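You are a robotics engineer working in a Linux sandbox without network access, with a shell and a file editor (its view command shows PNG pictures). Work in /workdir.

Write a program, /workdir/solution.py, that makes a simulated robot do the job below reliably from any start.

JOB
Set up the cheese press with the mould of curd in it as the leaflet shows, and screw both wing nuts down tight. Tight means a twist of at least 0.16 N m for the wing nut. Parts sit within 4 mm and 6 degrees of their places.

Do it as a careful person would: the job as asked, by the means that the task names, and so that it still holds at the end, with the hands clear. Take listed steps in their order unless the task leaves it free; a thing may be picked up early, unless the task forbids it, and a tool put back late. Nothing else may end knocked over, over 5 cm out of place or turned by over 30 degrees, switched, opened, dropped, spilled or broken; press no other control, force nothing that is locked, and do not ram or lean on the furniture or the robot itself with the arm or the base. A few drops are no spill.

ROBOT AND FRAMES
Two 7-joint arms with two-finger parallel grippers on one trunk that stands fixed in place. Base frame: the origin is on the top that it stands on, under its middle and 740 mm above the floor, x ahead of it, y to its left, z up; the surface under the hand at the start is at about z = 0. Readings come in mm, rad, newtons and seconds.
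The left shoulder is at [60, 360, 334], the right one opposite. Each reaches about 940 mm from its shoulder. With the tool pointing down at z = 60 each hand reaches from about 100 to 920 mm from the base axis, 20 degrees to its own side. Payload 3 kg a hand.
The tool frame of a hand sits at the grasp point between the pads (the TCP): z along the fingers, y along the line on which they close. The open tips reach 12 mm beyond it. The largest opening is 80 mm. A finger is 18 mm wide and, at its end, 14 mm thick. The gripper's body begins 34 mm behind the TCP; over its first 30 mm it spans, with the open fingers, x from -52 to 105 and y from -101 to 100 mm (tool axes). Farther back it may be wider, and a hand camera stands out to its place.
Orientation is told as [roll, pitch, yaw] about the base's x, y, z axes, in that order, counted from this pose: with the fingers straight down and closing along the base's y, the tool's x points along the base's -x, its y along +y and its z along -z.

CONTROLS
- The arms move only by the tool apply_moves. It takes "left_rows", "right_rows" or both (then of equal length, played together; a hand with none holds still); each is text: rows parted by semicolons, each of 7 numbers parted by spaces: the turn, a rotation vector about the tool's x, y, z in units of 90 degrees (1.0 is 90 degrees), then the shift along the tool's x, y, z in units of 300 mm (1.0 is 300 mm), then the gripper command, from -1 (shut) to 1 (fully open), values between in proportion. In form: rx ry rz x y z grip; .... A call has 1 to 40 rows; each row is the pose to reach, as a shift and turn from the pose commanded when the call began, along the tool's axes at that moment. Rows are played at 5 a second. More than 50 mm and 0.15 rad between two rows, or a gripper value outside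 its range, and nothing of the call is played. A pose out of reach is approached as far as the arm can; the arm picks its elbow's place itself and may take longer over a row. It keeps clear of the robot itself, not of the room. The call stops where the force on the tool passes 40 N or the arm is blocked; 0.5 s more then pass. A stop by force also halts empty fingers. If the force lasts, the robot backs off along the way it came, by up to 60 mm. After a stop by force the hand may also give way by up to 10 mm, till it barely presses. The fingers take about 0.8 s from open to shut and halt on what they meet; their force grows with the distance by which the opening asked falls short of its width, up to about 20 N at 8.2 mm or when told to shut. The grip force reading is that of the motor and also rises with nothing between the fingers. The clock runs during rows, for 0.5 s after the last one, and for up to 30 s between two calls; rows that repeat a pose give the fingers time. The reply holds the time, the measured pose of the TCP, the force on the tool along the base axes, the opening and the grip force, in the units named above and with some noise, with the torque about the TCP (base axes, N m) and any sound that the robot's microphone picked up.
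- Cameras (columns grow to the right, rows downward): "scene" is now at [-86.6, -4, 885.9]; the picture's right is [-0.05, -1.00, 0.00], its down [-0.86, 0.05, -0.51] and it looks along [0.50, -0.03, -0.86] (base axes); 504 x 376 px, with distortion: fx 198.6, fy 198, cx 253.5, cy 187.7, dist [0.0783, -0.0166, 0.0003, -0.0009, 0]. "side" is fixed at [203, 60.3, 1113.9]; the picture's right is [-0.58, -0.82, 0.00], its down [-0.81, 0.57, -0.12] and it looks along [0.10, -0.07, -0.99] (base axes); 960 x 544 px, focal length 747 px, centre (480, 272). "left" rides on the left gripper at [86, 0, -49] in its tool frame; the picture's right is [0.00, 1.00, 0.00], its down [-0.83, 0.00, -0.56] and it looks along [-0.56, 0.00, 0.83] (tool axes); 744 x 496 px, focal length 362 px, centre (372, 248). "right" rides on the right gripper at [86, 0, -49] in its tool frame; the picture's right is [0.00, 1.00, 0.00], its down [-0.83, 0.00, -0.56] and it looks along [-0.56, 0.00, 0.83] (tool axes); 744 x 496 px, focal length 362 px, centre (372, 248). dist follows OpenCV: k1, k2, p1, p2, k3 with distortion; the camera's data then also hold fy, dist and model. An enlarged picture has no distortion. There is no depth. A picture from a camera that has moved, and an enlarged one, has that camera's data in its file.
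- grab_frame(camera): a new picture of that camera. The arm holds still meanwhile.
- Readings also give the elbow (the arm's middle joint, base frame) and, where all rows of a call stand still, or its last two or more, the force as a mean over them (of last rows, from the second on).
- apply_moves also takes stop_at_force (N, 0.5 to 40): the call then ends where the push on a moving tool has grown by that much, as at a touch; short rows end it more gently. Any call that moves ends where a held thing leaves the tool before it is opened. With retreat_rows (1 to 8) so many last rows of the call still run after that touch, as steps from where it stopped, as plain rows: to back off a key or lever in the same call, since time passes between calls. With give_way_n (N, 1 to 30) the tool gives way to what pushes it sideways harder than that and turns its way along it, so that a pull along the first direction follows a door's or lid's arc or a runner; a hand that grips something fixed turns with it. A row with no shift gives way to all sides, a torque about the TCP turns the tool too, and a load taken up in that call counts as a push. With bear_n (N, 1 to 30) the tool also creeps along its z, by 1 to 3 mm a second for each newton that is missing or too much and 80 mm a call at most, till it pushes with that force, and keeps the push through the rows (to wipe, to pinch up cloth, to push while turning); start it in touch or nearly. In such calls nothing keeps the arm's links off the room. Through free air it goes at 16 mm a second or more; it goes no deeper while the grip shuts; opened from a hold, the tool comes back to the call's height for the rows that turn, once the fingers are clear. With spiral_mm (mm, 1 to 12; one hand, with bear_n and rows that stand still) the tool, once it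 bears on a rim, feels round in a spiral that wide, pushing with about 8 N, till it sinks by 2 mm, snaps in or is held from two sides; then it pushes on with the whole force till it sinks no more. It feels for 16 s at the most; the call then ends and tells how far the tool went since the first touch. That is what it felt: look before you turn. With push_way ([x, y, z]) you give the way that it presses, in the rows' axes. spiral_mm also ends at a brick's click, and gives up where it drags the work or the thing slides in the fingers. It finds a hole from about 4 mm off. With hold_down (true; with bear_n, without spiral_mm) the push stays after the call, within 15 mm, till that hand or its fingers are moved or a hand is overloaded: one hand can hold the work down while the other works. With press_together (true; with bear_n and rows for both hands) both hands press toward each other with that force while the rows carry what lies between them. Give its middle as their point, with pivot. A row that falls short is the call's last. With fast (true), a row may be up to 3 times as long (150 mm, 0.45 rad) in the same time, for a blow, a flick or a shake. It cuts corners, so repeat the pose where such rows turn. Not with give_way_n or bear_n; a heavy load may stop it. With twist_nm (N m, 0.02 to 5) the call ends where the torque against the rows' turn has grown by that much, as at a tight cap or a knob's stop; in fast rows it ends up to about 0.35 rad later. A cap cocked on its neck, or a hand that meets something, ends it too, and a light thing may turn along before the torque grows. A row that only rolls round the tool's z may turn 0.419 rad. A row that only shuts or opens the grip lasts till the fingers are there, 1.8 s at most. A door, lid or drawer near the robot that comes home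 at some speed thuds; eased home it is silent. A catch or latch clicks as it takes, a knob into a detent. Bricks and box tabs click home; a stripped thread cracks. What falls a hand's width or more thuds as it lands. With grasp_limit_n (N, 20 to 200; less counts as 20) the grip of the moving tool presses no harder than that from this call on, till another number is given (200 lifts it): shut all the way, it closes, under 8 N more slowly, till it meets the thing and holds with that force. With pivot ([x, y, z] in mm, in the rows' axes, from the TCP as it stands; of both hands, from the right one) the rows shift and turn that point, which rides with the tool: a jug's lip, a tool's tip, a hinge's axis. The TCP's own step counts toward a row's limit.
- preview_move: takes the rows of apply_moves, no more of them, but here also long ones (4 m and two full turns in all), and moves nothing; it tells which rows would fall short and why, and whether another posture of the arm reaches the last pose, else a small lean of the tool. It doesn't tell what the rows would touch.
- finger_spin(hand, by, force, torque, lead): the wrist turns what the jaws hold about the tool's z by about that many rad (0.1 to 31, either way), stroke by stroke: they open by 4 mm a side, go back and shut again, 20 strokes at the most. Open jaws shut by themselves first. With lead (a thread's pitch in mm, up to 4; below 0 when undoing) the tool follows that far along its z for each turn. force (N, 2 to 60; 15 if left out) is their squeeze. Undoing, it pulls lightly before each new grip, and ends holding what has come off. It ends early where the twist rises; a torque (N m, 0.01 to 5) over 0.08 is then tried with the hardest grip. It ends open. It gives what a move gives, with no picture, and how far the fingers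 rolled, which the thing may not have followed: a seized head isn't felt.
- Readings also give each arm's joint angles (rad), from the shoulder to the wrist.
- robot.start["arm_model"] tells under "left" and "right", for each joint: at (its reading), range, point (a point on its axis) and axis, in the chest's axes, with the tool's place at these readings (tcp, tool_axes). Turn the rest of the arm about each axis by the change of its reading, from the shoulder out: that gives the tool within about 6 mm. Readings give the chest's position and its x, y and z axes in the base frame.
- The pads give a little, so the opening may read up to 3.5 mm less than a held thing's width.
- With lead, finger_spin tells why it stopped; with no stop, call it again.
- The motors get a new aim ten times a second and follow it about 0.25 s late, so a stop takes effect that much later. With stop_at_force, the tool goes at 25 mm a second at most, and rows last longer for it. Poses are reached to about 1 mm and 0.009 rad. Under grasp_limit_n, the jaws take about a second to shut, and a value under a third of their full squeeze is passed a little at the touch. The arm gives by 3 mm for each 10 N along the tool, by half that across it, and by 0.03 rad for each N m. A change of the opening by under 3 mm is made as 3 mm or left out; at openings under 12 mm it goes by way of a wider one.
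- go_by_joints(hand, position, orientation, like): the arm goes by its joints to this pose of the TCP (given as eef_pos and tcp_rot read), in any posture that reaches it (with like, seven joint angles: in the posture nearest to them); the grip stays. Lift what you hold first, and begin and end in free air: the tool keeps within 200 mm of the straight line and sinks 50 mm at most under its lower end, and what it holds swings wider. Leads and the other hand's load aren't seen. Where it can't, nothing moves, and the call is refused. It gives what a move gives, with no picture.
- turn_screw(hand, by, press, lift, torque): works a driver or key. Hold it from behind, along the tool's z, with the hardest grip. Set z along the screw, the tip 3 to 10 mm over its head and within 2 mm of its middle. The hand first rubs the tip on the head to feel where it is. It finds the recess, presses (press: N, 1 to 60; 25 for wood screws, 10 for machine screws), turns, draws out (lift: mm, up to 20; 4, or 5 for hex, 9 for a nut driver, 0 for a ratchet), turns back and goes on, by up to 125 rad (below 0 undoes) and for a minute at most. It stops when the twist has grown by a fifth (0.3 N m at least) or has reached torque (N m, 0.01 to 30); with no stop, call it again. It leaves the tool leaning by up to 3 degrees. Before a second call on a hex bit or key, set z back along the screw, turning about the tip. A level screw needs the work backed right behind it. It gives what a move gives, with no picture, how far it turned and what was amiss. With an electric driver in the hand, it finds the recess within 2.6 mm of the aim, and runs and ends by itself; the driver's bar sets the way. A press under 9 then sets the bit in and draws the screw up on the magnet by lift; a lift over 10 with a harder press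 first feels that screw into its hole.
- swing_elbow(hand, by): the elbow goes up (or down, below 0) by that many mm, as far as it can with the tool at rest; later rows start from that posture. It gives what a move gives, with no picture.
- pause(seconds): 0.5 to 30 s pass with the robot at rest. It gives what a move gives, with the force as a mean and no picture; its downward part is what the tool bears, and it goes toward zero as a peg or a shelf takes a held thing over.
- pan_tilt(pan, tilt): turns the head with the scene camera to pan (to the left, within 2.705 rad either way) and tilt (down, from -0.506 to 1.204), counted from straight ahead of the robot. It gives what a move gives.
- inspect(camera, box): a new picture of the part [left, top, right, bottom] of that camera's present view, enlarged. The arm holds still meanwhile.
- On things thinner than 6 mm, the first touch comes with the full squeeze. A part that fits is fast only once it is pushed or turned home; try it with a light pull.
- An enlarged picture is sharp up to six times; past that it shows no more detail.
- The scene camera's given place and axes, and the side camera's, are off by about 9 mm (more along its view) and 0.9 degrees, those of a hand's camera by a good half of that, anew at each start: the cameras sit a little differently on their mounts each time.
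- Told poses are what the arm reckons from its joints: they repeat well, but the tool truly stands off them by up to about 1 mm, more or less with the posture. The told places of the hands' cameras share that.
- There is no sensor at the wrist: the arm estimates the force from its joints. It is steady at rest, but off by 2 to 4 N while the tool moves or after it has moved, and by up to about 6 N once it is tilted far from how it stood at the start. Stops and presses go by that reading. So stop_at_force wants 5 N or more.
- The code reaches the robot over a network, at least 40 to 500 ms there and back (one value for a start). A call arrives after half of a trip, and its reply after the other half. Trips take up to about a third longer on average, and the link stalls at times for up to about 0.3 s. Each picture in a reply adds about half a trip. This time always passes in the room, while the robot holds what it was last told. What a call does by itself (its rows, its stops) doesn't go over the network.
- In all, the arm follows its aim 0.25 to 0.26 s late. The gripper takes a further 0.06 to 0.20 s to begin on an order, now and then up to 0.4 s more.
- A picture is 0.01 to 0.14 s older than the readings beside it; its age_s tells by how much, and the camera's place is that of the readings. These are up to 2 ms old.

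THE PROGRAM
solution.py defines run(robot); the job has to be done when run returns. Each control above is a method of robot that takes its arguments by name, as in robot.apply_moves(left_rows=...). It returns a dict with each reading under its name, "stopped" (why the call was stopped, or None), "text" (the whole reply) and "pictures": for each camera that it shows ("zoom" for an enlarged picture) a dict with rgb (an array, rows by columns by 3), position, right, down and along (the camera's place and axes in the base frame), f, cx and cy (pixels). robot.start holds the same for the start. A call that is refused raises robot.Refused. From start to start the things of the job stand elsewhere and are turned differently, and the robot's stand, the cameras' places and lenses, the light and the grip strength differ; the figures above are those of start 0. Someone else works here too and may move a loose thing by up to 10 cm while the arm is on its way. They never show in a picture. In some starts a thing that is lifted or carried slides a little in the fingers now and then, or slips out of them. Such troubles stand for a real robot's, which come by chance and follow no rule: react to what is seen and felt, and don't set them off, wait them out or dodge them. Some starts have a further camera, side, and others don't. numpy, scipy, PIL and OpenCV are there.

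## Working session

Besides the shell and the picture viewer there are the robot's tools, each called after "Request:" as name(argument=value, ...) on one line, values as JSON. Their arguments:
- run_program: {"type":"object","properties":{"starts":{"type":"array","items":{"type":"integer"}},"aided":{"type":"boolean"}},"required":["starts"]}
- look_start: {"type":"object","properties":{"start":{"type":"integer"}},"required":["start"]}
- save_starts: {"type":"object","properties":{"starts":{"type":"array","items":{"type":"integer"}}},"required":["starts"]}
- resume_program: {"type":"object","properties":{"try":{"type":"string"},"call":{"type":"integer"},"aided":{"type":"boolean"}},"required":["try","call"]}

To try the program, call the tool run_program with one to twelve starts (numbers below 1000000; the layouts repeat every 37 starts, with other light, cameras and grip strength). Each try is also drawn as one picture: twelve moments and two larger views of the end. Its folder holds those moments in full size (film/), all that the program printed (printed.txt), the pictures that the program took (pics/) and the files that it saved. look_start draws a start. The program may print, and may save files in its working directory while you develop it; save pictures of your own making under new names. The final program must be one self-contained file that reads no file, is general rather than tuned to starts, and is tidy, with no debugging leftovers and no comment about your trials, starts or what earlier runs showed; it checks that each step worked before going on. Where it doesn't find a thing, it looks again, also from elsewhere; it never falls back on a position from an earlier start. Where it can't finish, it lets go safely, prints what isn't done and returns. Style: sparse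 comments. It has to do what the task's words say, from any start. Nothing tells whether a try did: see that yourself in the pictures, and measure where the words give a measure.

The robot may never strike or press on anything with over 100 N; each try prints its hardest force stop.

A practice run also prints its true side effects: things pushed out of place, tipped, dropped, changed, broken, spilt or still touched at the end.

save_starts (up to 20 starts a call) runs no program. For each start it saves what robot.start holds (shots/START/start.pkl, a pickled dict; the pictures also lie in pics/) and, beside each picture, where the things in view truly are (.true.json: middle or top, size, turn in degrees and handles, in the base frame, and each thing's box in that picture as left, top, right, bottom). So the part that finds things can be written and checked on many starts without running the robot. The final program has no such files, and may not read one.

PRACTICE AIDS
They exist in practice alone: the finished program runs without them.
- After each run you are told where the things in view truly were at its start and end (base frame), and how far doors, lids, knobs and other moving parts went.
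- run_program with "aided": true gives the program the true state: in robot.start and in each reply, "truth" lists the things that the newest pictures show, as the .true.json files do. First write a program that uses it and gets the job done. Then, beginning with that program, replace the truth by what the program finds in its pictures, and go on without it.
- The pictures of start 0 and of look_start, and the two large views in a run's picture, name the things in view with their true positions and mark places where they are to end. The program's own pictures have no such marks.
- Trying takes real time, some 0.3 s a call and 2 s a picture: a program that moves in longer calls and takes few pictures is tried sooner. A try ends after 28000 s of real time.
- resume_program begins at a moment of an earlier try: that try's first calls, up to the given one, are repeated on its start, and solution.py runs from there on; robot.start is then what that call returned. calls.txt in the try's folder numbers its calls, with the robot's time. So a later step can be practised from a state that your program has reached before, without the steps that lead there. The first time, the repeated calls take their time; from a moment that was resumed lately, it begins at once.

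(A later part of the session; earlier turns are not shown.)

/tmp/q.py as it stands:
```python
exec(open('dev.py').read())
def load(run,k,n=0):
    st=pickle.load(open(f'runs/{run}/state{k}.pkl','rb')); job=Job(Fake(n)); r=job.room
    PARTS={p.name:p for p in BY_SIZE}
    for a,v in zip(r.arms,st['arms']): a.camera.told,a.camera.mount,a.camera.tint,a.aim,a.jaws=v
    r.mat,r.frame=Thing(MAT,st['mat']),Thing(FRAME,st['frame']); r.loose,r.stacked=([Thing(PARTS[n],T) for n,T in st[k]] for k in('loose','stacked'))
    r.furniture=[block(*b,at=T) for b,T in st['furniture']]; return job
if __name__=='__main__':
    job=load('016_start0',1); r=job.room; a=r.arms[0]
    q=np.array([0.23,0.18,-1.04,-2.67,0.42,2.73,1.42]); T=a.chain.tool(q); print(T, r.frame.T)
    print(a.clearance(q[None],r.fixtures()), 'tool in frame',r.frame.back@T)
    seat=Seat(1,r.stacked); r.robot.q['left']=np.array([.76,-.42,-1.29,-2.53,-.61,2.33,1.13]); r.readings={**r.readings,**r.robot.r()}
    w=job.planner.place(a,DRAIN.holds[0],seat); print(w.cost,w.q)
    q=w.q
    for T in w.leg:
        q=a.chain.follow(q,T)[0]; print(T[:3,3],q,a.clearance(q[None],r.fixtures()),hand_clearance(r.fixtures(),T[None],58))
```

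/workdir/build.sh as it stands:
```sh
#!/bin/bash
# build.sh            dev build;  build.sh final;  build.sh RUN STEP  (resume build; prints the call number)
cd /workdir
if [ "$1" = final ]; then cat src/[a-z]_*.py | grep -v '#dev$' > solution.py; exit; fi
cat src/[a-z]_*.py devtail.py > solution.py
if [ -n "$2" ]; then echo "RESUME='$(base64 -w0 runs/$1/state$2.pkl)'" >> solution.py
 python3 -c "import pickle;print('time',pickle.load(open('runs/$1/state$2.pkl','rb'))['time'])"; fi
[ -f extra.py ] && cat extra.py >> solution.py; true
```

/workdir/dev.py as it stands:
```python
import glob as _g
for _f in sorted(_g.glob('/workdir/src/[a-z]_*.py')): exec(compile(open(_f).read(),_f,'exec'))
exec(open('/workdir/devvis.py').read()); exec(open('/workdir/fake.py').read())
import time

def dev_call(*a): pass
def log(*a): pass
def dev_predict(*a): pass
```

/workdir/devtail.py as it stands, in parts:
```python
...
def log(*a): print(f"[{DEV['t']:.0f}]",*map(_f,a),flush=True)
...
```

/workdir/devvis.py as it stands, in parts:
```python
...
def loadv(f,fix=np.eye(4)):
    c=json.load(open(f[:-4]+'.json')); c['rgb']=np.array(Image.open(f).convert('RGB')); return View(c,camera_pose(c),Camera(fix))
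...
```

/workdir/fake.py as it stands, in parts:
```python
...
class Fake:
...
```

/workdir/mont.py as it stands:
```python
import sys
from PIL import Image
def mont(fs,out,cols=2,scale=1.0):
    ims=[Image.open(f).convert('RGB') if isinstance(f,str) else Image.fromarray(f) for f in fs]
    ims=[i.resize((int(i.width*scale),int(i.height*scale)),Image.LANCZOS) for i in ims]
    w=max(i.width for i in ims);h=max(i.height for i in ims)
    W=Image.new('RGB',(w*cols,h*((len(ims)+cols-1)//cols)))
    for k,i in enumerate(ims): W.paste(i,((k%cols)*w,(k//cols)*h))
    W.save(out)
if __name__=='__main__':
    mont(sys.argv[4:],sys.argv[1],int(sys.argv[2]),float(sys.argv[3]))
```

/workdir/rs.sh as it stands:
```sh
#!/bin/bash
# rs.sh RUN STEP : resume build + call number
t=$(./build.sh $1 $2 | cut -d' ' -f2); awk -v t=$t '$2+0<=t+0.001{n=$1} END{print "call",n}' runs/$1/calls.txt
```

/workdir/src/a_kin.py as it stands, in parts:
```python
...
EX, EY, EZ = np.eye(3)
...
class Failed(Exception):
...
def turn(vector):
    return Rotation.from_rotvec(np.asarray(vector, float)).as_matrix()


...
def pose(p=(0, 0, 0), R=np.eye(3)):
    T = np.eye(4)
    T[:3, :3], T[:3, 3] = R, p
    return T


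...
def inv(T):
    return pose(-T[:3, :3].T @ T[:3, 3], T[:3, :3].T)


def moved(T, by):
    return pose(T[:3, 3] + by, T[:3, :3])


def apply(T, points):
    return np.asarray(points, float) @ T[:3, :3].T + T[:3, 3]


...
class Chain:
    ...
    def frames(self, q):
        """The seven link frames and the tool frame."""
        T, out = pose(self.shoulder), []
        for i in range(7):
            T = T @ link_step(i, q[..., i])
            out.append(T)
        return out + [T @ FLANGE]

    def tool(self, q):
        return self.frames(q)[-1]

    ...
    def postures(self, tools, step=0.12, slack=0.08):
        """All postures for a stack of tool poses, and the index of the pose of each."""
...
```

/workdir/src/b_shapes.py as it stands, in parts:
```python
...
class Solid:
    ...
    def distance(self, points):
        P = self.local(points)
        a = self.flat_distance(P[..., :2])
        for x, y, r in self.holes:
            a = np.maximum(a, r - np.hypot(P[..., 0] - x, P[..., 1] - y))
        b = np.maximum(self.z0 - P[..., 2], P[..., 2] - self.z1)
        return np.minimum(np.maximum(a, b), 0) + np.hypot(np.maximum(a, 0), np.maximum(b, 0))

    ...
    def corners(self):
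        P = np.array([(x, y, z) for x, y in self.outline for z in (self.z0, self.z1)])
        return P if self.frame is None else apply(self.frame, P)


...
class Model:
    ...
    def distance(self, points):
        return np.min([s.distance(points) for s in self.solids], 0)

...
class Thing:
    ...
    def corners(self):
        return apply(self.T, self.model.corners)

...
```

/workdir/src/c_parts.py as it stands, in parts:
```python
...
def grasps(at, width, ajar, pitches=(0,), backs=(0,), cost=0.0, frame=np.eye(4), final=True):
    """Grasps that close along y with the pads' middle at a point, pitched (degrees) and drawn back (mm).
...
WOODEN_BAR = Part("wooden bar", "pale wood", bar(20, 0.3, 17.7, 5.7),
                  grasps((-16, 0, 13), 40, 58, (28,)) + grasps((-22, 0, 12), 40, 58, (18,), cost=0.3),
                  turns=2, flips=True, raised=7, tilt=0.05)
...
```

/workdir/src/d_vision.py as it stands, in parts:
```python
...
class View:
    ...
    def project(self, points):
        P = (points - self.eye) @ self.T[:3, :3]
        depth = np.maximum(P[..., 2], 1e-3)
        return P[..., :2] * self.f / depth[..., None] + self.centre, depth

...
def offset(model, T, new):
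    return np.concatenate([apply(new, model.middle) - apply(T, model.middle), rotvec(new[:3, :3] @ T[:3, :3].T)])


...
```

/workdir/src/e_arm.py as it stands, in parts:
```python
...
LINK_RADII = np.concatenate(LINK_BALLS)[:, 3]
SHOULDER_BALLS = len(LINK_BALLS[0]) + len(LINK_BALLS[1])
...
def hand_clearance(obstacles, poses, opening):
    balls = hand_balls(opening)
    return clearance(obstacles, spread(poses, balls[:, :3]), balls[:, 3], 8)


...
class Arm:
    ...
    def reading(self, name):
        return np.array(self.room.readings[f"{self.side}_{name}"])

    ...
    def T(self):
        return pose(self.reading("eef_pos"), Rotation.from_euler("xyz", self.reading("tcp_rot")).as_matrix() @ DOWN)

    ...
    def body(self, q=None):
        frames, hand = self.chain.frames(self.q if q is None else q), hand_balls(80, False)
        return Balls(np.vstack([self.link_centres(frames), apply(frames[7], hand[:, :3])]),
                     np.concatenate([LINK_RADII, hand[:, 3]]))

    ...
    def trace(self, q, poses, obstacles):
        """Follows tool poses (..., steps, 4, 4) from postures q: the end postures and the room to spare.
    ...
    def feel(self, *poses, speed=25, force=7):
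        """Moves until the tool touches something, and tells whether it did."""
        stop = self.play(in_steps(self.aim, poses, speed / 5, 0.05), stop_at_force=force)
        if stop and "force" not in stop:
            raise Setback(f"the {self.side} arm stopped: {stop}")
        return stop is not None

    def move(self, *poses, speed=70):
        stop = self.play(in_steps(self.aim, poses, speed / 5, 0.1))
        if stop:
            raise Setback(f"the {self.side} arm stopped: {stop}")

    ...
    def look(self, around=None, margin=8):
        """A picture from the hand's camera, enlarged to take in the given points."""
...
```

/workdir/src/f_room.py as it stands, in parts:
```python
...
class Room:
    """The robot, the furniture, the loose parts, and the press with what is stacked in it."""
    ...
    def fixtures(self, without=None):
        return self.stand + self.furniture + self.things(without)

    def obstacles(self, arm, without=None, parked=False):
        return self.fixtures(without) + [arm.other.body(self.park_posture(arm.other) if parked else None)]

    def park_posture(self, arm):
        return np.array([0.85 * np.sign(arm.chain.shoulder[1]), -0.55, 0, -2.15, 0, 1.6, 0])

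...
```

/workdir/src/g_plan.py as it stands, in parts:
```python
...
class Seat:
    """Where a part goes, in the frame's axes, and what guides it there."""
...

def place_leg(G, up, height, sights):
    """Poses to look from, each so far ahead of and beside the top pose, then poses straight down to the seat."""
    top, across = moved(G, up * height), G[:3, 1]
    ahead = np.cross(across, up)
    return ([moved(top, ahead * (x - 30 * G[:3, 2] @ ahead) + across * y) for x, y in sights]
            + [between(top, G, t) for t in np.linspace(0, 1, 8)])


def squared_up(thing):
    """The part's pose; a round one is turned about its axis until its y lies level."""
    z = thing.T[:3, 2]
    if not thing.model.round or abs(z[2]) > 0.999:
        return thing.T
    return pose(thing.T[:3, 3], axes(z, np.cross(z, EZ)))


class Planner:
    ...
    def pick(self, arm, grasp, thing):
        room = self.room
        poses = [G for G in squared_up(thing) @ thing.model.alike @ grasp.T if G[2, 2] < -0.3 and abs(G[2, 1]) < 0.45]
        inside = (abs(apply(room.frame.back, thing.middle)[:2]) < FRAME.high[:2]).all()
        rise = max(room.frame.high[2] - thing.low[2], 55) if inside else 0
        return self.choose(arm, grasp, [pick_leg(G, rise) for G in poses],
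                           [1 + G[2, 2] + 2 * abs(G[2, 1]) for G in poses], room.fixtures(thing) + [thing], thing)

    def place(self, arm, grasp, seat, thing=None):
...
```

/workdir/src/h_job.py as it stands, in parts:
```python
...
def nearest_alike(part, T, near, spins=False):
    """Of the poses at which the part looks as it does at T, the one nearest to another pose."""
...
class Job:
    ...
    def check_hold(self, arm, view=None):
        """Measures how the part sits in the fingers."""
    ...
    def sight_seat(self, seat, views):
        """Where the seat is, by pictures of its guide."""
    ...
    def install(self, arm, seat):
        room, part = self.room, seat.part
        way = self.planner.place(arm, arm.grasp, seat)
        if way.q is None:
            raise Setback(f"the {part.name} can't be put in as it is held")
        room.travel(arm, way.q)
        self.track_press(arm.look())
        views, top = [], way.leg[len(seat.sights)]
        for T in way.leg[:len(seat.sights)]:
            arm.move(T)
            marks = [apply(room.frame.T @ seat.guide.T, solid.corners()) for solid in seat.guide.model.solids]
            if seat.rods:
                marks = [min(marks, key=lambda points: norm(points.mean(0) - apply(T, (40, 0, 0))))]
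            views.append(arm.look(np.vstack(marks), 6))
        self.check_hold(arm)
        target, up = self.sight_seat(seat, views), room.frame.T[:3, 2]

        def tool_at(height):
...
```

```bash
cd /workdir; cat > /tmp/q2.py <<'E'
exec(open('/tmp/q.py').read().split("if __name__")[0])
job=load('018_start0',5); r=job.room; P=job.planner
for a in r.arms: r.robot.q[a.side]=r.park_posture(a)
r.readings={**r.readings,**r.robot.r()}
seat=Seat(5,r.stacked); th=[t for t in r.loose if t.model is WOODEN_BAR][0]
for at,p in ((-16,28),(-16,24),(-22,18),(-34,0),(30,0)):
    g=grasps((at,0,13),40,58,(p,))[0]
    for a in r.arms:
        w=P.place(a,g,seat,th); print(at,p,a.side,P.pick(a,g,th).cost,w.cost,w.q)
g=grasps((-16,0,13),40,58,(28,))[0]
for S in WOODEN_BAR.turns:
  G=r.frame.T@seat.T@S@g.T; leg=np.array(place_leg(G,EZ,109,seat.sights))
  for a in r.arms:
    q,_=a.chain.postures(G,.09,.11); print(a.side,len(q),hand_clearance(r.fixtures(th),leg,58).min())
    for k in range(len(leg)-1,-1,-1):
        if len(q): q,room=a.trace(q,leg[k:k+1],r.obstacles(a,th,True)); q=q[room>0]; print(len(q),end=' ')
    print()
E
OMP_NUM_THREADS=1 python3 /tmp/q2.py
```

```text
-16 28 left 0.8560765935390132 inf None
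-16 28 right 1.622079715558204 inf None
-16 24 left 0.9710189862537668 inf None
-16 24 right 2.03735738055907 inf None
-22 18 left 0.8471786881898332 inf None
-22 18 right inf inf None
-34 0 left 0.9023176189220092 inf None
-34 0 right inf inf None
30 0 left 0.8369877244840751 inf None
30 0 right inf inf None
left 42 7.7667082737338164
38 31 20 18 16 15 15 15 13 3 0 
right 30 7.7667082737338164
14 14 14 14 14 14 14 14 14 0 
left 41 7.786356485772763
25 25 25 24 23 22 22 22 20 0 
right 35 7.786356485772763
33 26 16 16 16 16 16 16 14 0 
```

```bash
cd /workdir; python3 - <<'E'
s=open('src/g_plan.py').read()
a=s.index("def place_leg"); b=s.index("def squared_up")
s=s[:a]+'''def place_leg(G, up, height, sights):
    """Poses to look from, each so far ahead of and beside the top pose; that pose; and the way down to the seat.

    Three poses make each hop between them.
    """
    top, across = moved(G, up * height), G[:3, 1]
    ahead = np.cross(across, up)
    stops = [moved(top, ahead * (x - 30 * G[:3, 2] @ ahead) + across * y) for x, y in sights] + [top]
    return ([a + (b - a) * k / 3 for a, b in zip(stops, stops[1:]) for k in range(3)]
            + list(np.linspace(top, G, 8)))


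'''+s[b:]
open('src/g_plan.py','w').write(s)
s=open('src/h_job.py').read()
s=s.replace("""        views, top = [], way.leg[len(seat.sights)]
        for T in way.leg[:len(seat.sights)]:
""","""        views, (*sights, top) = [], way.leg[::3][:len(seat.sights) + 1]
        for T in sights:
""")
open('src/h_job.py','w').write(s)
E
OMP_NUM_THREADS=1 python3 /tmp/q2.py | head -10
cat > extra.py <<'E'
def dev_hook(job,arm,seat,L):
    if seat.part is not WOODEN_BAR: return
    tool_at=L['tool_at']; F=job.room.frame.T; arm.move(arm.aim,arm.aim); log('weight',arm.reading('wrist_force'),arm.reading('wrist_torque'))
    for dx,dy,yaw in ((0,0,0),(0,1,0),(1,0,0),(0,-1,0),(-1,0,0),(0,0,.6),(0,0,-.6),(0,2,0),(2,0,0),(0,-2,0),(-2,0,0)):
        D=F@pose((dx,dy,0),turn(EZ*np.radians(yaw)))@inv(F)
        arm.move(D@tool_at(seat.entry+5),D@tool_at(seat.entry+2.5),speed=30)
        e=offset(seat.part,moved(L['target'],L['up']*(seat.entry+2.5)),nearest_alike(seat.part,arm.T@arm.held.T,L['target']))
        t=arm.feel(D@tool_at(seat.entry-7),speed=6)
        log('try',dx,dy,yaw,'off',np.r_[F[:3,:3].T@e[:3],e[3:]],'touch',t,'h',L['up']@(apply(arm.T@arm.held.T,seat.part.middle)-apply(L['target'],seat.part.middle))-seat.entry,arm.reading('wrist_force'))
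        arm.move(D@tool_at(seat.entry+5),speed=20)
    arm.move(tool_at(seat.entry+10)); v=arm.look(np.vstack([*L['marks'],apply(arm.T,arm.held.corners())]),5); job.check_hold(arm,v); job.sight_seat(seat,[v])
    raise Failed('end')
E
./rs.sh 018_start0 5
```

```text
-16 28 left 0.8560765935390132 0.773910675935816 [ 0.534  0.851 -1.752 -2.095  0.869  1.294  0.023]
-16 28 right 1.622079715558204 0.859372246586934 [-0.227  0.829  1.688 -2.025 -0.755  1.313  0.191]
-16 24 left 0.9710189862537668 0.6457051845342385 [-0.05  -0.123 -0.832 -2.221  0.182  1.808  0.637]
-16 24 right 2.03735738055907 0.7724181430663544 [-0.298  0.841  1.738 -2.08  -0.771  1.38   0.192]
-22 18 left 0.8471786881898332 inf None
-22 18 right inf inf None
-34 0 left 0.9023176189220092 inf None
-34 0 right inf inf None
30 0 left 0.8369877244840751 0.3096673857780004 [-0.176 -0.252 -0.647 -2.378 -0.183  2.165  0.867]
30 0 right inf 0.6858470957066929 [ 1.355 -0.173 -0.233 -2.347 -0.045  2.179 -0.419]
call 204
```

Request:
resume_program(try="018_start0", call=204)

```text
start 0: the program crashed; ended at 374 s after 66 calls; force stops 0; side effects: press bar is still touched; picture: runs/019_start0/film.png
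truly, at the start (base frame, mm): cheese press frame middle [318.0, 40.0, 135.0], turned -90.0 degrees; whey dish middle [305.0, 325.0, 24.0], turned -90.0 degrees; drain plate middle [462.0, 325.0, 23.0], turned -90.0 degrees; mould of curd middle [472.0, -225.0, 55.0], turned -90.0 degrees; round follower middle [285.0, -220.0, 26.0], turned -90.0 degrees; pusher block middle [442.0, -374.0, 40.0], turned 29.0 degrees; wooden press bar middle [380.0, 208.0, 31.0], turned 0.0 degrees; metal top bar middle [380.0, -128.0, 26.0], turned 0.0 degrees; thick washer middle [260.0, -320.0, 24.0], turned -90.0 degrees; thick washer middle [366.0, -320.0, 24.0], turned -90.0 degrees; pressure spring middle [194.0, 180.0, 16.0], turned -24.0 degrees; thick washer middle [313.0, -320.0, 24.0], turned -90.0 degrees; thick washer middle [419.0, -320.0, 24.0], turned -90.0 degrees; pressure spring middle [336.0, 449.0, 28.0], turned -32.0 degrees; wing nut middle [420.0, 427.0, 24.0], turned -90.0 degrees; wing nut middle [490.0, 427.0, 24.0], turned -90.0 degrees
truly, at the end (base frame, mm): cheese press frame middle [318.0, 40.0, 135.0], turned -90.0 degrees; whey dish middle [319.0, 40.0, 55.0], turned 119.0 degrees; drain plate middle [320.0, 39.0, 59.0], turned -77.0 degrees; mould of curd middle [321.0, 40.0, 98.0], turned -77.0 degrees; round follower middle [322.0, 41.0, 125.0], turned 0.0 degrees; pusher block middle [322.0, 41.0, 148.0], turned 100.0 degrees; wooden press bar middle [318.0, 39.0, 273.0], turned -90.0 degrees; metal top bar middle [380.0, -128.0, 26.0], turned 0.0 degrees; thick washer middle [260.0, -320.0, 24.0], turned -90.0 degrees; thick washer middle [366.0, -320.0, 24.0], turned -90.0 degrees; pressure spring middle [194.0, 180.0, 16.0], turned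 -24.0 degrees; thick washer middle [313.0, -320.0, 24.0], turned -90.0 degrees; thick washer middle [419.0, -320.0, 24.0], turned -90.0 degrees; pressure spring middle [336.0, 449.0, 28.0], turned -32.0 degrees; wing nut middle [420.0, 427.0, 24.0], turned -90.0 degrees; wing nut middle [490.0, 427.0, 24.0], turned -90.0 degrees
 0.    0.   -0.   -0.02]
[322]   s5 hold 0.84/43 0.84 0.84 [ 0.02 -0.11  0.07 -0.11 -0.09 -0.06] [ 0.01 -0.1   0.11 -0.23 -0.07 -0.12]
[322]   s6 guide 0.51/152 [-0.22  0.19 -0.4  -0.    0.    0.17]
[324]   s7 hold 0.85/43 0.85 0.85 [-0.01  0.02 -0.04 -0.03  0.03 -0.04] [ 0.01  0.03 -0.06 -0.09  0.01 -0.07]
[324]   s8 guide 0.51/152 [-0.22  0.19 -0.4  -0.    0.    0.17]
[326] weight [-0.8  0.7 -0.1] [ 0.05 -0.21 -0.03]
[329] try 0 0 0 off [-0.03 -0.01 -0.14  0.14 -0.14  0.02] touch False h -6.64 [ 0.   0.  -0.9]
[333] try 0 1 0 off [-0.13  1.09 -0.24  0.14 -0.14  0.02] touch False h -6.74 [ 1.1 -0.9 -0.5]
[338] try 1 0 0 off [ 0.47 -0.3   0.16  0.14 -0.14  0.02] touch False h -6.94 [-0.1 -0.1 -0.2]
[342] try 0 -1 0 off [-0.43 -0.91 -0.24  0.14 -0.14  0.02] touch False h -6.64 [ 0.9 -2.3  0. ]
[346] try -1 0 0 off [-1.13  0.39 -0.14  0.14 -0.14  0.02] touch False h -7.44 [ 1.   0.2 -1.2]
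[350] try 0 0 0.60 off [-0.32  0.28  0.26  0.14 -0.09  0.5 ] touch False h -7.04 [ 0.4 -1.3 -0.1]
[355] try 0 0 -0.60 off [-0.93  0.32 -0.34  0.14 -0.09 -0.47] touch False h -7.34 [ 0.8 -0.5 -1.3]
[359] try 0 2 0 off [-0.62  1.69 -0.67  0.25 -0.19 -0.01] touch False h -6.54 [ 1.5 -0.7  1.4]
[363] try 2 0 0 off [-0.39  0.22  0.31 -0.44 -0.09 -0.47] touch False h -6.49 [ 0.8 -3.1  0.8]
[368] try 0 -2 0 off [-0.55 -1.68 -0.29 -0.03 -0.09 -0.47] touch False h -6.96 [-4.4 -0.4  1.5]
[372]   stop apply_moves the force on the tool changed by as much as was as [1.3 3.7 0.2]
[372] try -2 0 0 off [-1.66 -0.35 -0.16 -0.15 -0.04  0.24] touch True h -5.41 [1.3 3.7 0.2]
[374]   s9 hold 0.78/43 0.31 0.78 [ 0.49  0.54 -0.02  0.79  0.73 -1.49] [-0.33 -0.02  1.98  0.08  6.96  0.04]
[374]   s10 guide 0.00/0 [0. 0. 0. 0. 0. 0.]
Traceback (most recent call last):
  File "solution.py", line 1745, in run
    dev_job(robot).run()  #dev
    ~~~~~~~~~~~~~~~~~~^^
  File "solution.py", line 1741, in run
    self.do_step(index)
    ~~~~~~~~~~~~^^^^^^^
  File "solution.py", line 1727, in do_step
    return self.install(way.arm, seat)
           ~~~~~~~~~~~~^^^^^^^^^^^^^^^
  File "solution.py", line 1700, in install
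    dev_hook(self, arm, seat, locals())  #dev
    ~~~~~~~~^^^^^^^^^^^^^^^^^^^^^^^^^^^
  File "solution.py", line 1802, in dev_hook
    raise Failed('end')
<run_path>.Failed: end
```

```bash
cd /workdir; head -12 runs/019_start0/printed.txt; python3 mont.py v/m.jpg 3 0.6 runs/019_start0/s00{2,3,4,6,7,9}.jpg
```

```text
[288] === STEP 5 wooden bar
[299]   posture left [ 0.67  0.13 -1.02 -2.56 -0.07  2.17 -0.32] got [ 0.61  0.13 -0.97 -2.56 -0.09  2.17 -0.31]
[299]   s1 locate 0.96/79 0.86
[301]   s2 locate 0.91/64 0.65
[301] pick wooden bar left [380.41 208.92  30.87] tilt 0.00
[305] opening 39.90 40
[308]   s3 hold 0.86/45 0.86 0.88 [-0.05  0.53 -0.06  0.    0.25  0.08] [-0.05  0.52 -0.07  0.05  0.26  0.11]
[312]   posture left [ 0.59  0.59 -1.28 -1.9   0.73  0.97 -0.1 ] got [ 0.56  0.53 -1.23 -1.91  0.7   1.01 -0.06]
[313]   posture left [ 0.53  0.85 -1.75 -2.09  0.87  1.29  0.02] got [ 0.55  0.8  -1.74 -2.1   0.84  1.33  0.05]
[313]   s4 press 0.56/117 [-1.37 -0.28  0.    0.   -0.   -0.02]
[322]   s5 hold 0.84/43 0.84 0.84 [ 0.02 -0.11  0.07 -0.11 -0.09 -0.06] [ 0.01 -0.1   0.11 -0.23 -0.07 -0.12]
[322]   s6 guide 0.51/152 [-0.22  0.19 -0.4  -0.    0.    0.17]
```

View /workdir/v/m.jpg

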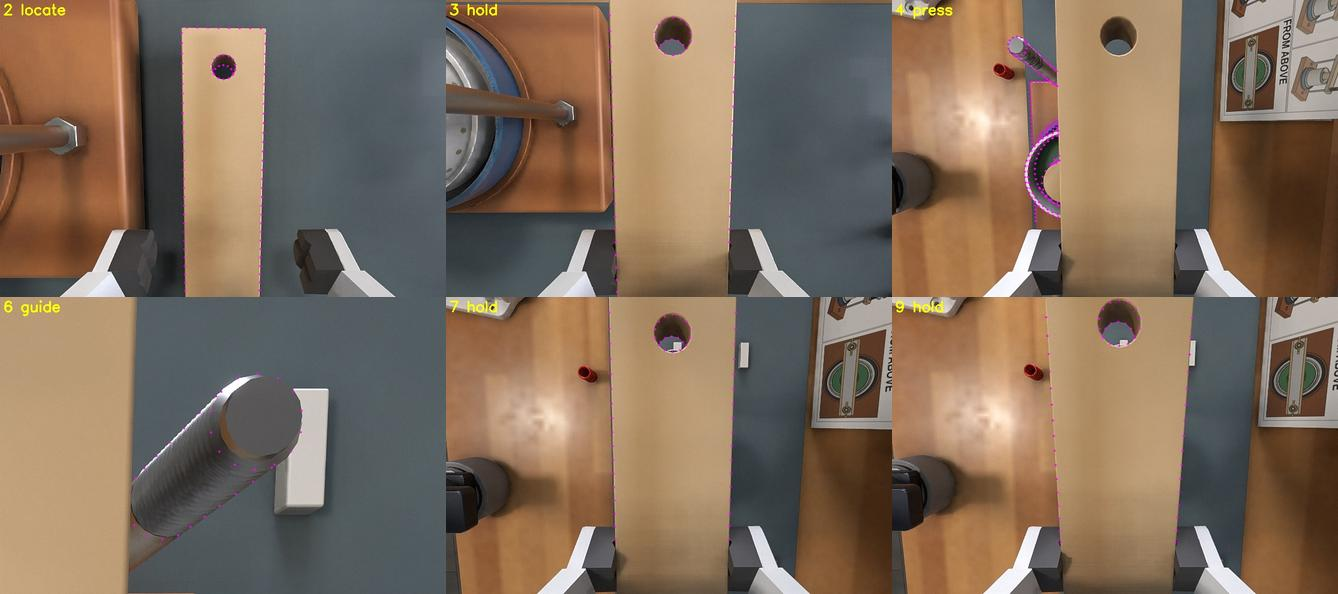

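```bash
cd /workdir; rm extra.py; ./rs.sh 018_start0 5
```

```text
call 204
```

Request:
resume_program(try="018_start0", call=204)

```text
start 0: the program crashed; ended at 496 s after 177 calls; force stops 0; side effects: press washer3 on the floor; press frame is still touched; picture: runs/020_start0/film.png
truly, at the start (base frame, mm): cheese press frame middle [318.0, 40.0, 135.0], turned -90.0 degrees; whey dish middle [305.0, 325.0, 24.0], turned -90.0 degrees; drain plate middle [462.0, 325.0, 23.0], turned -90.0 degrees; mould of curd middle [472.0, -225.0, 55.0], turned -90.0 degrees; round follower middle [285.0, -220.0, 26.0], turned -90.0 degrees; pusher block middle [442.0, -374.0, 40.0], turned 29.0 degrees; wooden press bar middle [380.0, 208.0, 31.0], turned 0.0 degrees; metal top bar middle [380.0, -128.0, 26.0], turned 0.0 degrees; thick washer middle [260.0, -320.0, 24.0], turned -90.0 degrees; thick washer middle [366.0, -320.0, 24.0], turned -90.0 degrees; pressure spring middle [194.0, 180.0, 16.0], turned -24.0 degrees; thick washer middle [313.0, -320.0, 24.0], turned -90.0 degrees; thick washer middle [419.0, -320.0, 24.0], turned -90.0 degrees; pressure spring middle [336.0, 449.0, 28.0], turned -32.0 degrees; wing nut middle [420.0, 427.0, 24.0], turned -90.0 degrees; wing nut middle [490.0, 427.0, 24.0], turned -90.0 degrees
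truly, at the end (base frame, mm): cheese press frame middle [318.0, 40.0, 135.0], turned -90.0 degrees; whey dish middle [319.0, 40.0, 55.0], turned 119.0 degrees; drain plate middle [320.0, 39.0, 59.0], turned -77.0 degrees; mould of curd middle [320.0, 39.0, 98.0], turned -77.0 degrees; round follower middle [321.0, 40.0, 125.0], turned 1.0 degrees; pusher block middle [322.0, 40.0, 148.0], turned 98.0 degrees; wooden press bar middle [318.0, 40.0, 185.0], turned -90.0 degrees; metal top bar middle [380.0, -128.0, 26.0], turned 0.0 degrees; thick washer middle [260.0, -320.0, 24.0], turned -90.0 degrees; thick washer middle [317.0, -55.0, 198.0], turned -124.0 degrees; pressure spring middle [319.0, 135.0, 210.0], turned -22.0 degrees; thick washer middle [313.0, -320.0, 24.0], turned -90.0 degrees; thick washer middle [751.0, -514.0, -736.0], turned -78.0 degrees; pressure spring middle [465.0, 24.0, 22.0], turned -66.0 degrees; wing nut middle [420.0, 427.0, 24.0], turned -90.0 degrees; wing nut middle [490.0, 427.0, 24.0], turned -90.0 degrees
 0.74  1.76 -0.64]
[460]   posture left [-0.95 -1.2   1.54 -2.76  1.16  1.77 -1.01] got [-0.94 -1.12  1.53 -2.77  1.12  1.84 -0.98]
[460]   s38 locate 0.50/240 0.45
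[460]   s39 search 0.50/240 0.44
[462]   s40 locate 0.48/231 0.42
[462] pick spring left [334.14 448.41  33.  ] tilt 0.00
[467] opening 19.10 19
[470]   s41 hold 0.49/227 0.49 0.48 [ 0.51  0.21  0.26 -0.13 -0.27 -0.04] [ 2.36  0.24 -0.35 -0.88 -3.09  0.15]
[472]   posture left [-0.68 -0.87  0.77 -2.67  0.54  1.91 -1.09] got [-0.63 -0.84  0.72 -2.67  0.49  1.94 -1.05]
[476]   s42 press 0.47/438 [-1.58  0.47  0.   -0.    0.   -0.4 ]
[479]   s43 hold 0.47/227 0.47 0.43 [ 0.01 -0.02  0.08 -0.08  0.04 -0.03] [-1.22 -0.15 -1.44  0.16  0.28  0.12]
[479]   s44 guide 0.53/186 [-0.2   0.1   0.23  0.   -0.   -0.  ]
[481]   s45 hold 0.53/214 0.45 0.53 [0.12 0.1  0.08 0.06 0.13 0.01] [ 1.81  0.14 -0.49 -0.32 -2.94  0.04]
[481]   s46 guide 0.57/272 [-0.17  0.08  1.56 -0.    0.    0.  ]
[483]   stop apply_moves the force on the tool changed by as much as was as [ 2.6 -0.6  2. ]
[483] height spring 59.39 entry 55.36 drop 0.00
[484]   SOUND heard: thud
[487]   s47 seated 0.13/353 0.01 [ 2.27 -4.14 -0.37 -0.01 -0.17 90.02]
[487] === STEP 10 metal bar
[492]   posture left [ 0.    0.29 -0.7  -1.84  0.1   2.03 -1.6 ] got [-0.07  0.28 -0.63 -1.84  0.07  2.03 -1.58]
[493]   s48 locate 0.87/88 0.46
[495]   s49 locate 0.77/66 0.34
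[495] pick metal bar left [ 379.88 -127.14   26.68] tilt 1.39
[496]   stop apply_moves the arm was blocked (forearm on something outside) [ 0.7 -1.1  1.2] [-0.11  0.94 -0.87 -1.87  0.43  2.23 -1.15]
Traceback (most recent call last):
  File "solution.py", line 1745, in run
    dev_job(robot).run()  #dev
    ~~~~~~~~~~~~~~~~~~^^
  File "solution.py", line 1741, in run
    self.do_step(index)
    ~~~~~~~~~~~~^^^^^^^
  File "solution.py", line 1725, in do_step
    self.pick(thing, way)
    ~~~~~~~~~^^^^^^^^^^^^
  File "solution.py", line 1602, in pick
    if arm.feel(*pick_leg(G)[-2:]):
       ~~~~~~~~^^^^^^^^^^^^^^^^^^^
  File "solution.py", line 1164, in feel
    raise Setback(f"the {self.side} arm stopped: {stop}")
<run_path>.Setback: the left arm stopped: stopped in row 6 (left hand): the arm was blocked (forearm on something outside); the commanded pose is now the measured one
```

```bash
cd /workdir; sed -n 12,100p runs/020_start0/printed.txt | grep -v posture | head -60 | cut -c1-150; python3 mont.py v/m.jpg 4 0.45 runs/020_start0/s0{12,13,16,17,18,19,25,27,28,35,37,38,40,45,46,47}.jpg
```

```text
[322]   s6 guide 0.51/156 [-0.32  0.1  -0.69  0.    0.    0.1 ]
[324]   s7 hold 0.87/42 0.87 0.87 [ 0.01  0.04 -0.09 -0.04  0.02 -0.06] [ 0.06  0.06 -0.18 -0.08 -0.06 -0.09]
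[324]   s8 guide 0.51/156 [-0.32  0.1  -0.69  0.    0.    0.1 ]
[330]   stop apply_moves the force on the tool changed by as much as was as [ 2.2 -0.5  1. ]
[330] height wooden bar 43.85 entry 80.36 drop 0.00
[335]   s9 seated 0.29/171 0.26 [-5.06  0.12  0.38 -1.4  -0.27 -0.08]
[335] === STEP 6 washer
[352]   s10 locate 0.75/80 0.73
[354]   s11 locate 0.69/86 0.67
[354] pick washer right [ 419.14 -319.26   24.2 ] tilt 0.00
[358] opening 21.80 24
[361]   s12 hold 0.82/70 0.82 0.83 [-0.25  1.24  0.13 -0.09 -0.05 -0.05] [-0.45  1.23  0.27 -0.25 -0.32 -0.14]
[365]   s13 press 0.35/289 [ 0.05  0.25 -0.   -0.   -0.    0.04]
[368]   s14 hold 0.78/67 0.78 0.79 [-0.17  0.03  0.15 -0.08 -0.07 -0.05] [-0.4   0.01  0.32 -0.24 -0.37 -0.14]
[368]   s15 guide 0.51/186 [-0.15  0.2  -1.4   0.   -0.   -0.  ]
[370]   s16 hold 0.77/67 0.77 0.78 [-0.09 -0.02  0.06 -0.13 -0.02 -0.08] [-0.19 -0.02  0.13 -0.44 -0.14 -0.25]
[370]   s17 guide 0.48/229 [-0.12  0.21 -1.52  0.   -0.   -0.  ]
[372]   stop apply_moves the force on the tool changed by as much as was as [ 1.  -0.6  0.4]
[372] height washer 63.83 entry 62.36 drop 8.00
[373]   SOUND heard: thud
[374]   SOUND heard: thud
[375]   SOUND heard: thud, thud
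[377]   s18 seated 0.11/92 0.02 [-1.14 -0.86 -1.3  -0.11 -0.1  -0.  ]
[377] === STEP 7 washer
[388]   s19 locate 0.71/79 0.70
[391]   s20 locate 0.69/85 0.68
[391] pick washer right [ 366.43 -319.35   22.78] tilt 0.00
[393]   drift right [ 0.03  0.19  0.08 -2.63  0.05  2.3   0.07] -> [ 0.03  0.31  0.07 -2.61  0.04  2.39  0.06] got [ 0.08  0.3   0.03 -2.61  0.07  2.3
[395] opening 23.10 24
[398]   s21 hold 0.77/72 0.77 0.80 [ 0.36  1.13 -0.41  0.09 -0.45  0.05] [ 0.67  1.15 -0.62  0.19 -0.45  0.11]
[400]   s22 press 0.42/341 [ 0.04 -0.6  -0.    0.   -0.    0.01]
[403]   s23 hold 0.82/72 0.82 0.82 [ 0.17  0.   -0.13  0.02  0.03  0.01] [ 0.36  0.01 -0.26  0.01  0.28  0.01]
[403]   s24 guide 0.56/186 [-0.15  0.71 -0.57 -0.   -0.    0.  ]
[405]   s25 hold 0.73/72 0.73 0.73 [ 0.06  0.01 -0.04  0.01  0.02  0.  ] [ 0.13  0.01 -0.08 -0.    0.13 -0.  ]
[405]   s26 guide 0.49/219 [-0.16  0.7  -0.55 -0.   -0.    0.  ]
[412] height washer 7.92 entry 62.36 drop 8.00
[417]   s27 seated 0.80/138 0.69 [-0.5   0.33  0.03 -0.11 -0.1  -0.  ]
[417] === STEP 8 spring
[424]   s28 locate 0.50/216 0.41
[424]   s29 search 0.50/216 0.44
[426]   s30 locate 0.53/268 0.40
[426] pick spring right [194.36 180.31  19.31] tilt 0.00
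[431] opening 18.80 19
[434]   s31 hold 0.39/267 0.39 0.42 [ 1.02  1.2   0.2   0.08 -0.32 -0.01] [ 1.13  1.16  0.15 -0.46 -1.78 -0.06]
[436]   s32 press 0.38/411 [ 1.15  0.23  0.    0.   -0.    0.33]
[439]   s33 hold 0.37/268 0.37 0.35 [ 0.13 -0.02 -0.08  0.09 -0.15 -0.  ] [-2.13 -0.16 -0.7  -0.6   1.24  0.02]
[439]   s34 guide 0.45/186 [-0.68 -0.05  0.63 -0.   -0.    0.  ]
[441]   s35 hold 0.39/268 0.39 0.42 [ 0.05  0.01 -0.06 -0.13  0.08 -0.  ] [ 1.01  0.05 -0.35 -0.63 -4.01 -0.06]
[441]   s36 guide 0.39/279 [-0.09  0.48  0.12 -0.   -0.    0.  ]
[444]   stop apply_moves the force on the tool changed by as much as was as [-0.1 -0.2 -0.5]
[444] height spring 57.51 entry 55.36 drop -0.00
[448]   s37 seated 0.42/317 0.36 [  -0.17   -0.71   -3.65   -0.16    0.17 -179.94]
[448] === STEP 9 spring
[460]   s38 locate 0.50/240 0.45
[460]   s39 search 0.50/240 0.44
[462]   s40 locate 0.48/231 0.42
[462] pick spring left [334.14 448.41  33.  ] tilt 0.00
[467] opening 19.10 19
[470]   s41 hold 0.49/227 0.49 0.48 [ 0.51  0.21  0.26 -0.13 -0.27 -0.04] [ 2.36  0.24 -0.35 -0.88 -3.09  0.15]
[476]   s42 press 0.47/438 [-1.58  0.47  0.   -0.    0.   -0.4 ]
```

View /workdir/v/m.jpg

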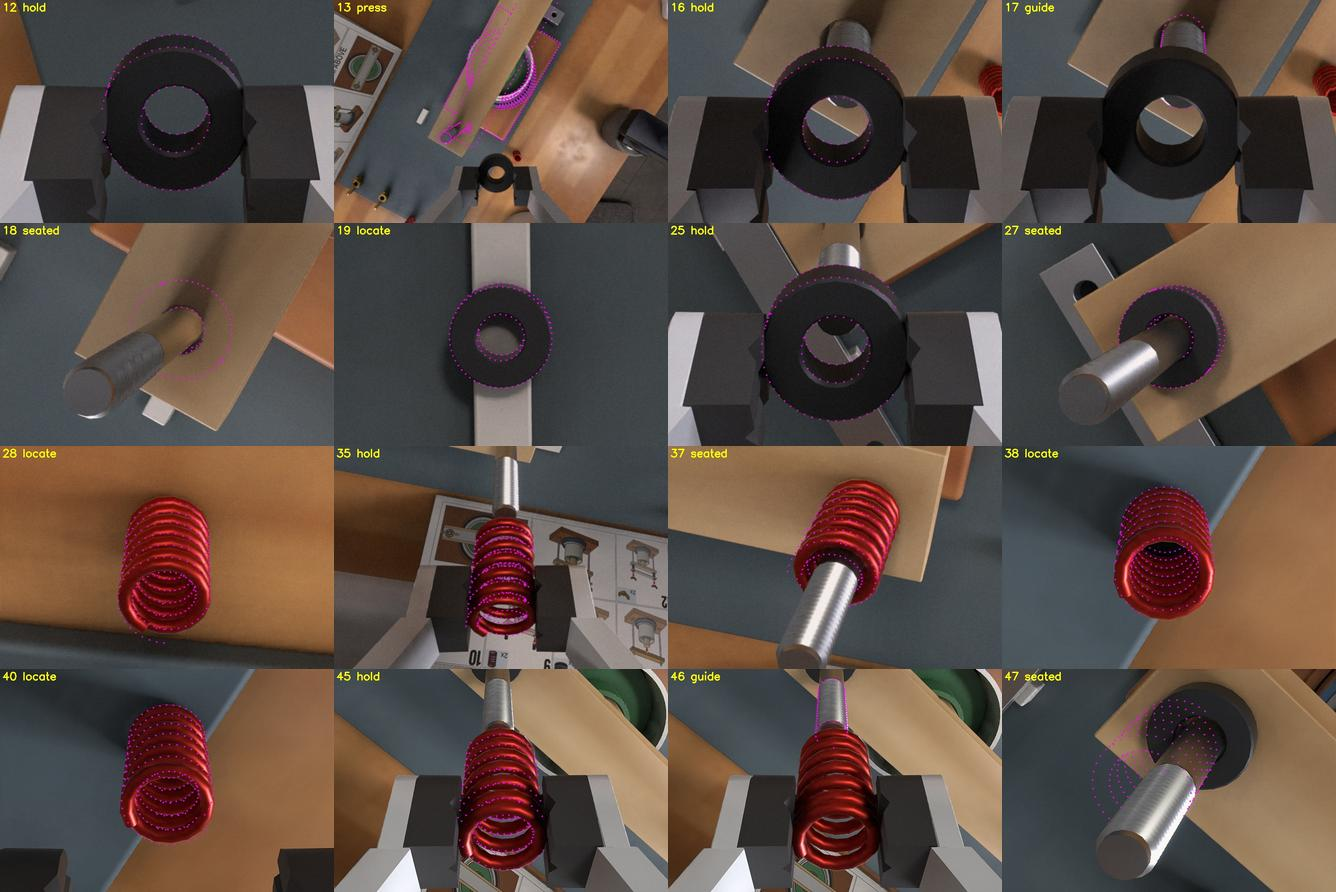

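```bash
cd /workdir; tail -14 runs/020_start0/printed.txt | head -0; grep -n "posture\|drift" runs/020_start0/printed.txt | tail -3;  cat > /tmp/q2.py <<'E'
exec(open('/tmp/q.py').read().split("if __name__")[0])
job=load('020_start0',10); r=job.room; P=job.planner; a=r.arms[0]
q=np.array([-0.11,0.94,-0.87,-1.87,0.43,2.23,-1.15]); b=a.body(q)
for t in r.fixtures():
    d=t.distance(b.centres)-b.radii; k=np.argmin(d[SHOULDER_BALLS:])+SHOULDER_BALLS
    if d[k]<30: print(getattr(t.model,'name',''),k,d[k],b.centres[k],b.radii[k])
print(a.chain.tool(q), r.frame.T)
F=a.chain.frames(q)[4]
for x in (-95,95): print('rod top in link5',apply(inv(F)@r.frame.T,(x,0,245)))
E
OMP_NUM_THREADS=1 python3 /tmp/q2.py; ls runs/020_start0/film | tail -1
```

```text
68:[460]   posture left [-0.95 -1.2   1.54 -2.76  1.16  1.77 -1.01] got [-0.94 -1.12  1.53 -2.77  1.12  1.84 -0.98]
75:[472]   posture left [-0.68 -0.87  0.77 -2.67  0.54  1.91 -1.09] got [-0.63 -0.84  0.72 -2.67  0.49  1.94 -1.05]
86:[492]   posture left [ 0.    0.29 -0.7  -1.84  0.1   2.03 -1.6 ] got [-0.07  0.28 -0.63 -1.84  0.07  2.03 -1.58]
 77 21.426663948009015 [371.045 -84.042  48.433] 15.0
 77 27.389814419882015 [371.045 -84.042  48.433] 15.0
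metal bar 77 18.61362216820116 [371.045 -84.042  48.433] 15.0
frame 77 -5.460683038509405 [371.045 -84.042  48.433] 15.0
[[  -0.91    -0.007   -0.415  372.617]
 [   0.005    1.      -0.028 -130.941]
 [   0.415   -0.027   -0.909   52.436]
 [   0.       0.       0.       1.   ]] [[  0.002  -1.      0.002 317.929]
 [  1.      0.002  -0.002  40.888]
 [  0.002   0.002   1.     11.808]
 [  0.      0.      0.      1.   ]]
rod top in link5 [ 52.633 -93.844   0.344]
rod top in link5 [ 154.509  -17.015 -140.434]
11_496s.png
```

```bash
cd /workdir; python3 -c "
from PIL import Image
im=Image.open('runs/020_start0/film.png'); print(im.size); w,h=im.size; im.crop((0,h-620,w,h)).save('v/m.jpg')"
```

```text
(1280, 1000)
```

View /workdir/v/m.jpg

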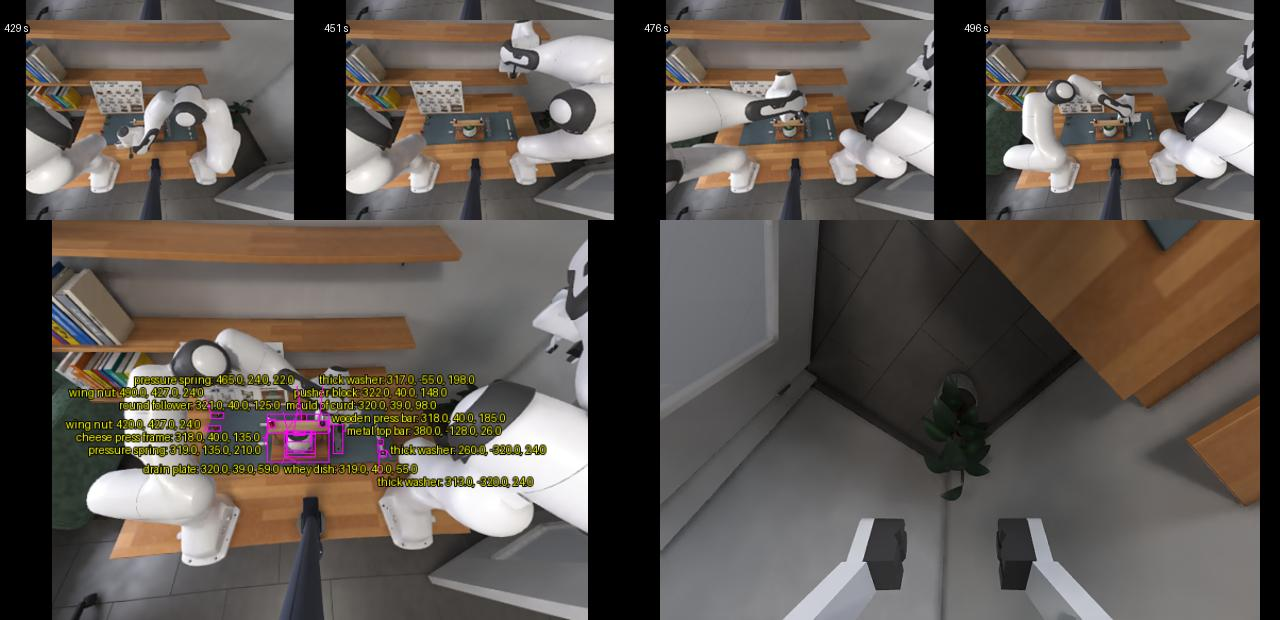

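```bash
cd /workdir; cat > /tmp/o.py <<'E'
exec(open('dev.py').read())
ims=[]
for n in range(37):
    f=f'shots/{n}/pics/000_side.png'
    if not os.path.exists(f): continue
    r=Room(Fake(n)); v=loadv(f); im=v.rgb.copy()
    for a in r.arms:
        b=a.body(); uv,d=v.project(b.centres)
        for k in range(SHOULDER_BALLS,len(LINK_RADII)):
            cv2.circle(im,tuple(uv[k].astype(int)),int(b.radii[k]*v.f/d[k]),(255,0,255) if k>=18 else (0,160,255),1,cv2.LINE_AA)
    ims.append(im)
    if len(ims)==2: break
mont(ims,'v/m.jpg',1,1)
E
python3 /tmp/o.py
```

```text
(no output)
```

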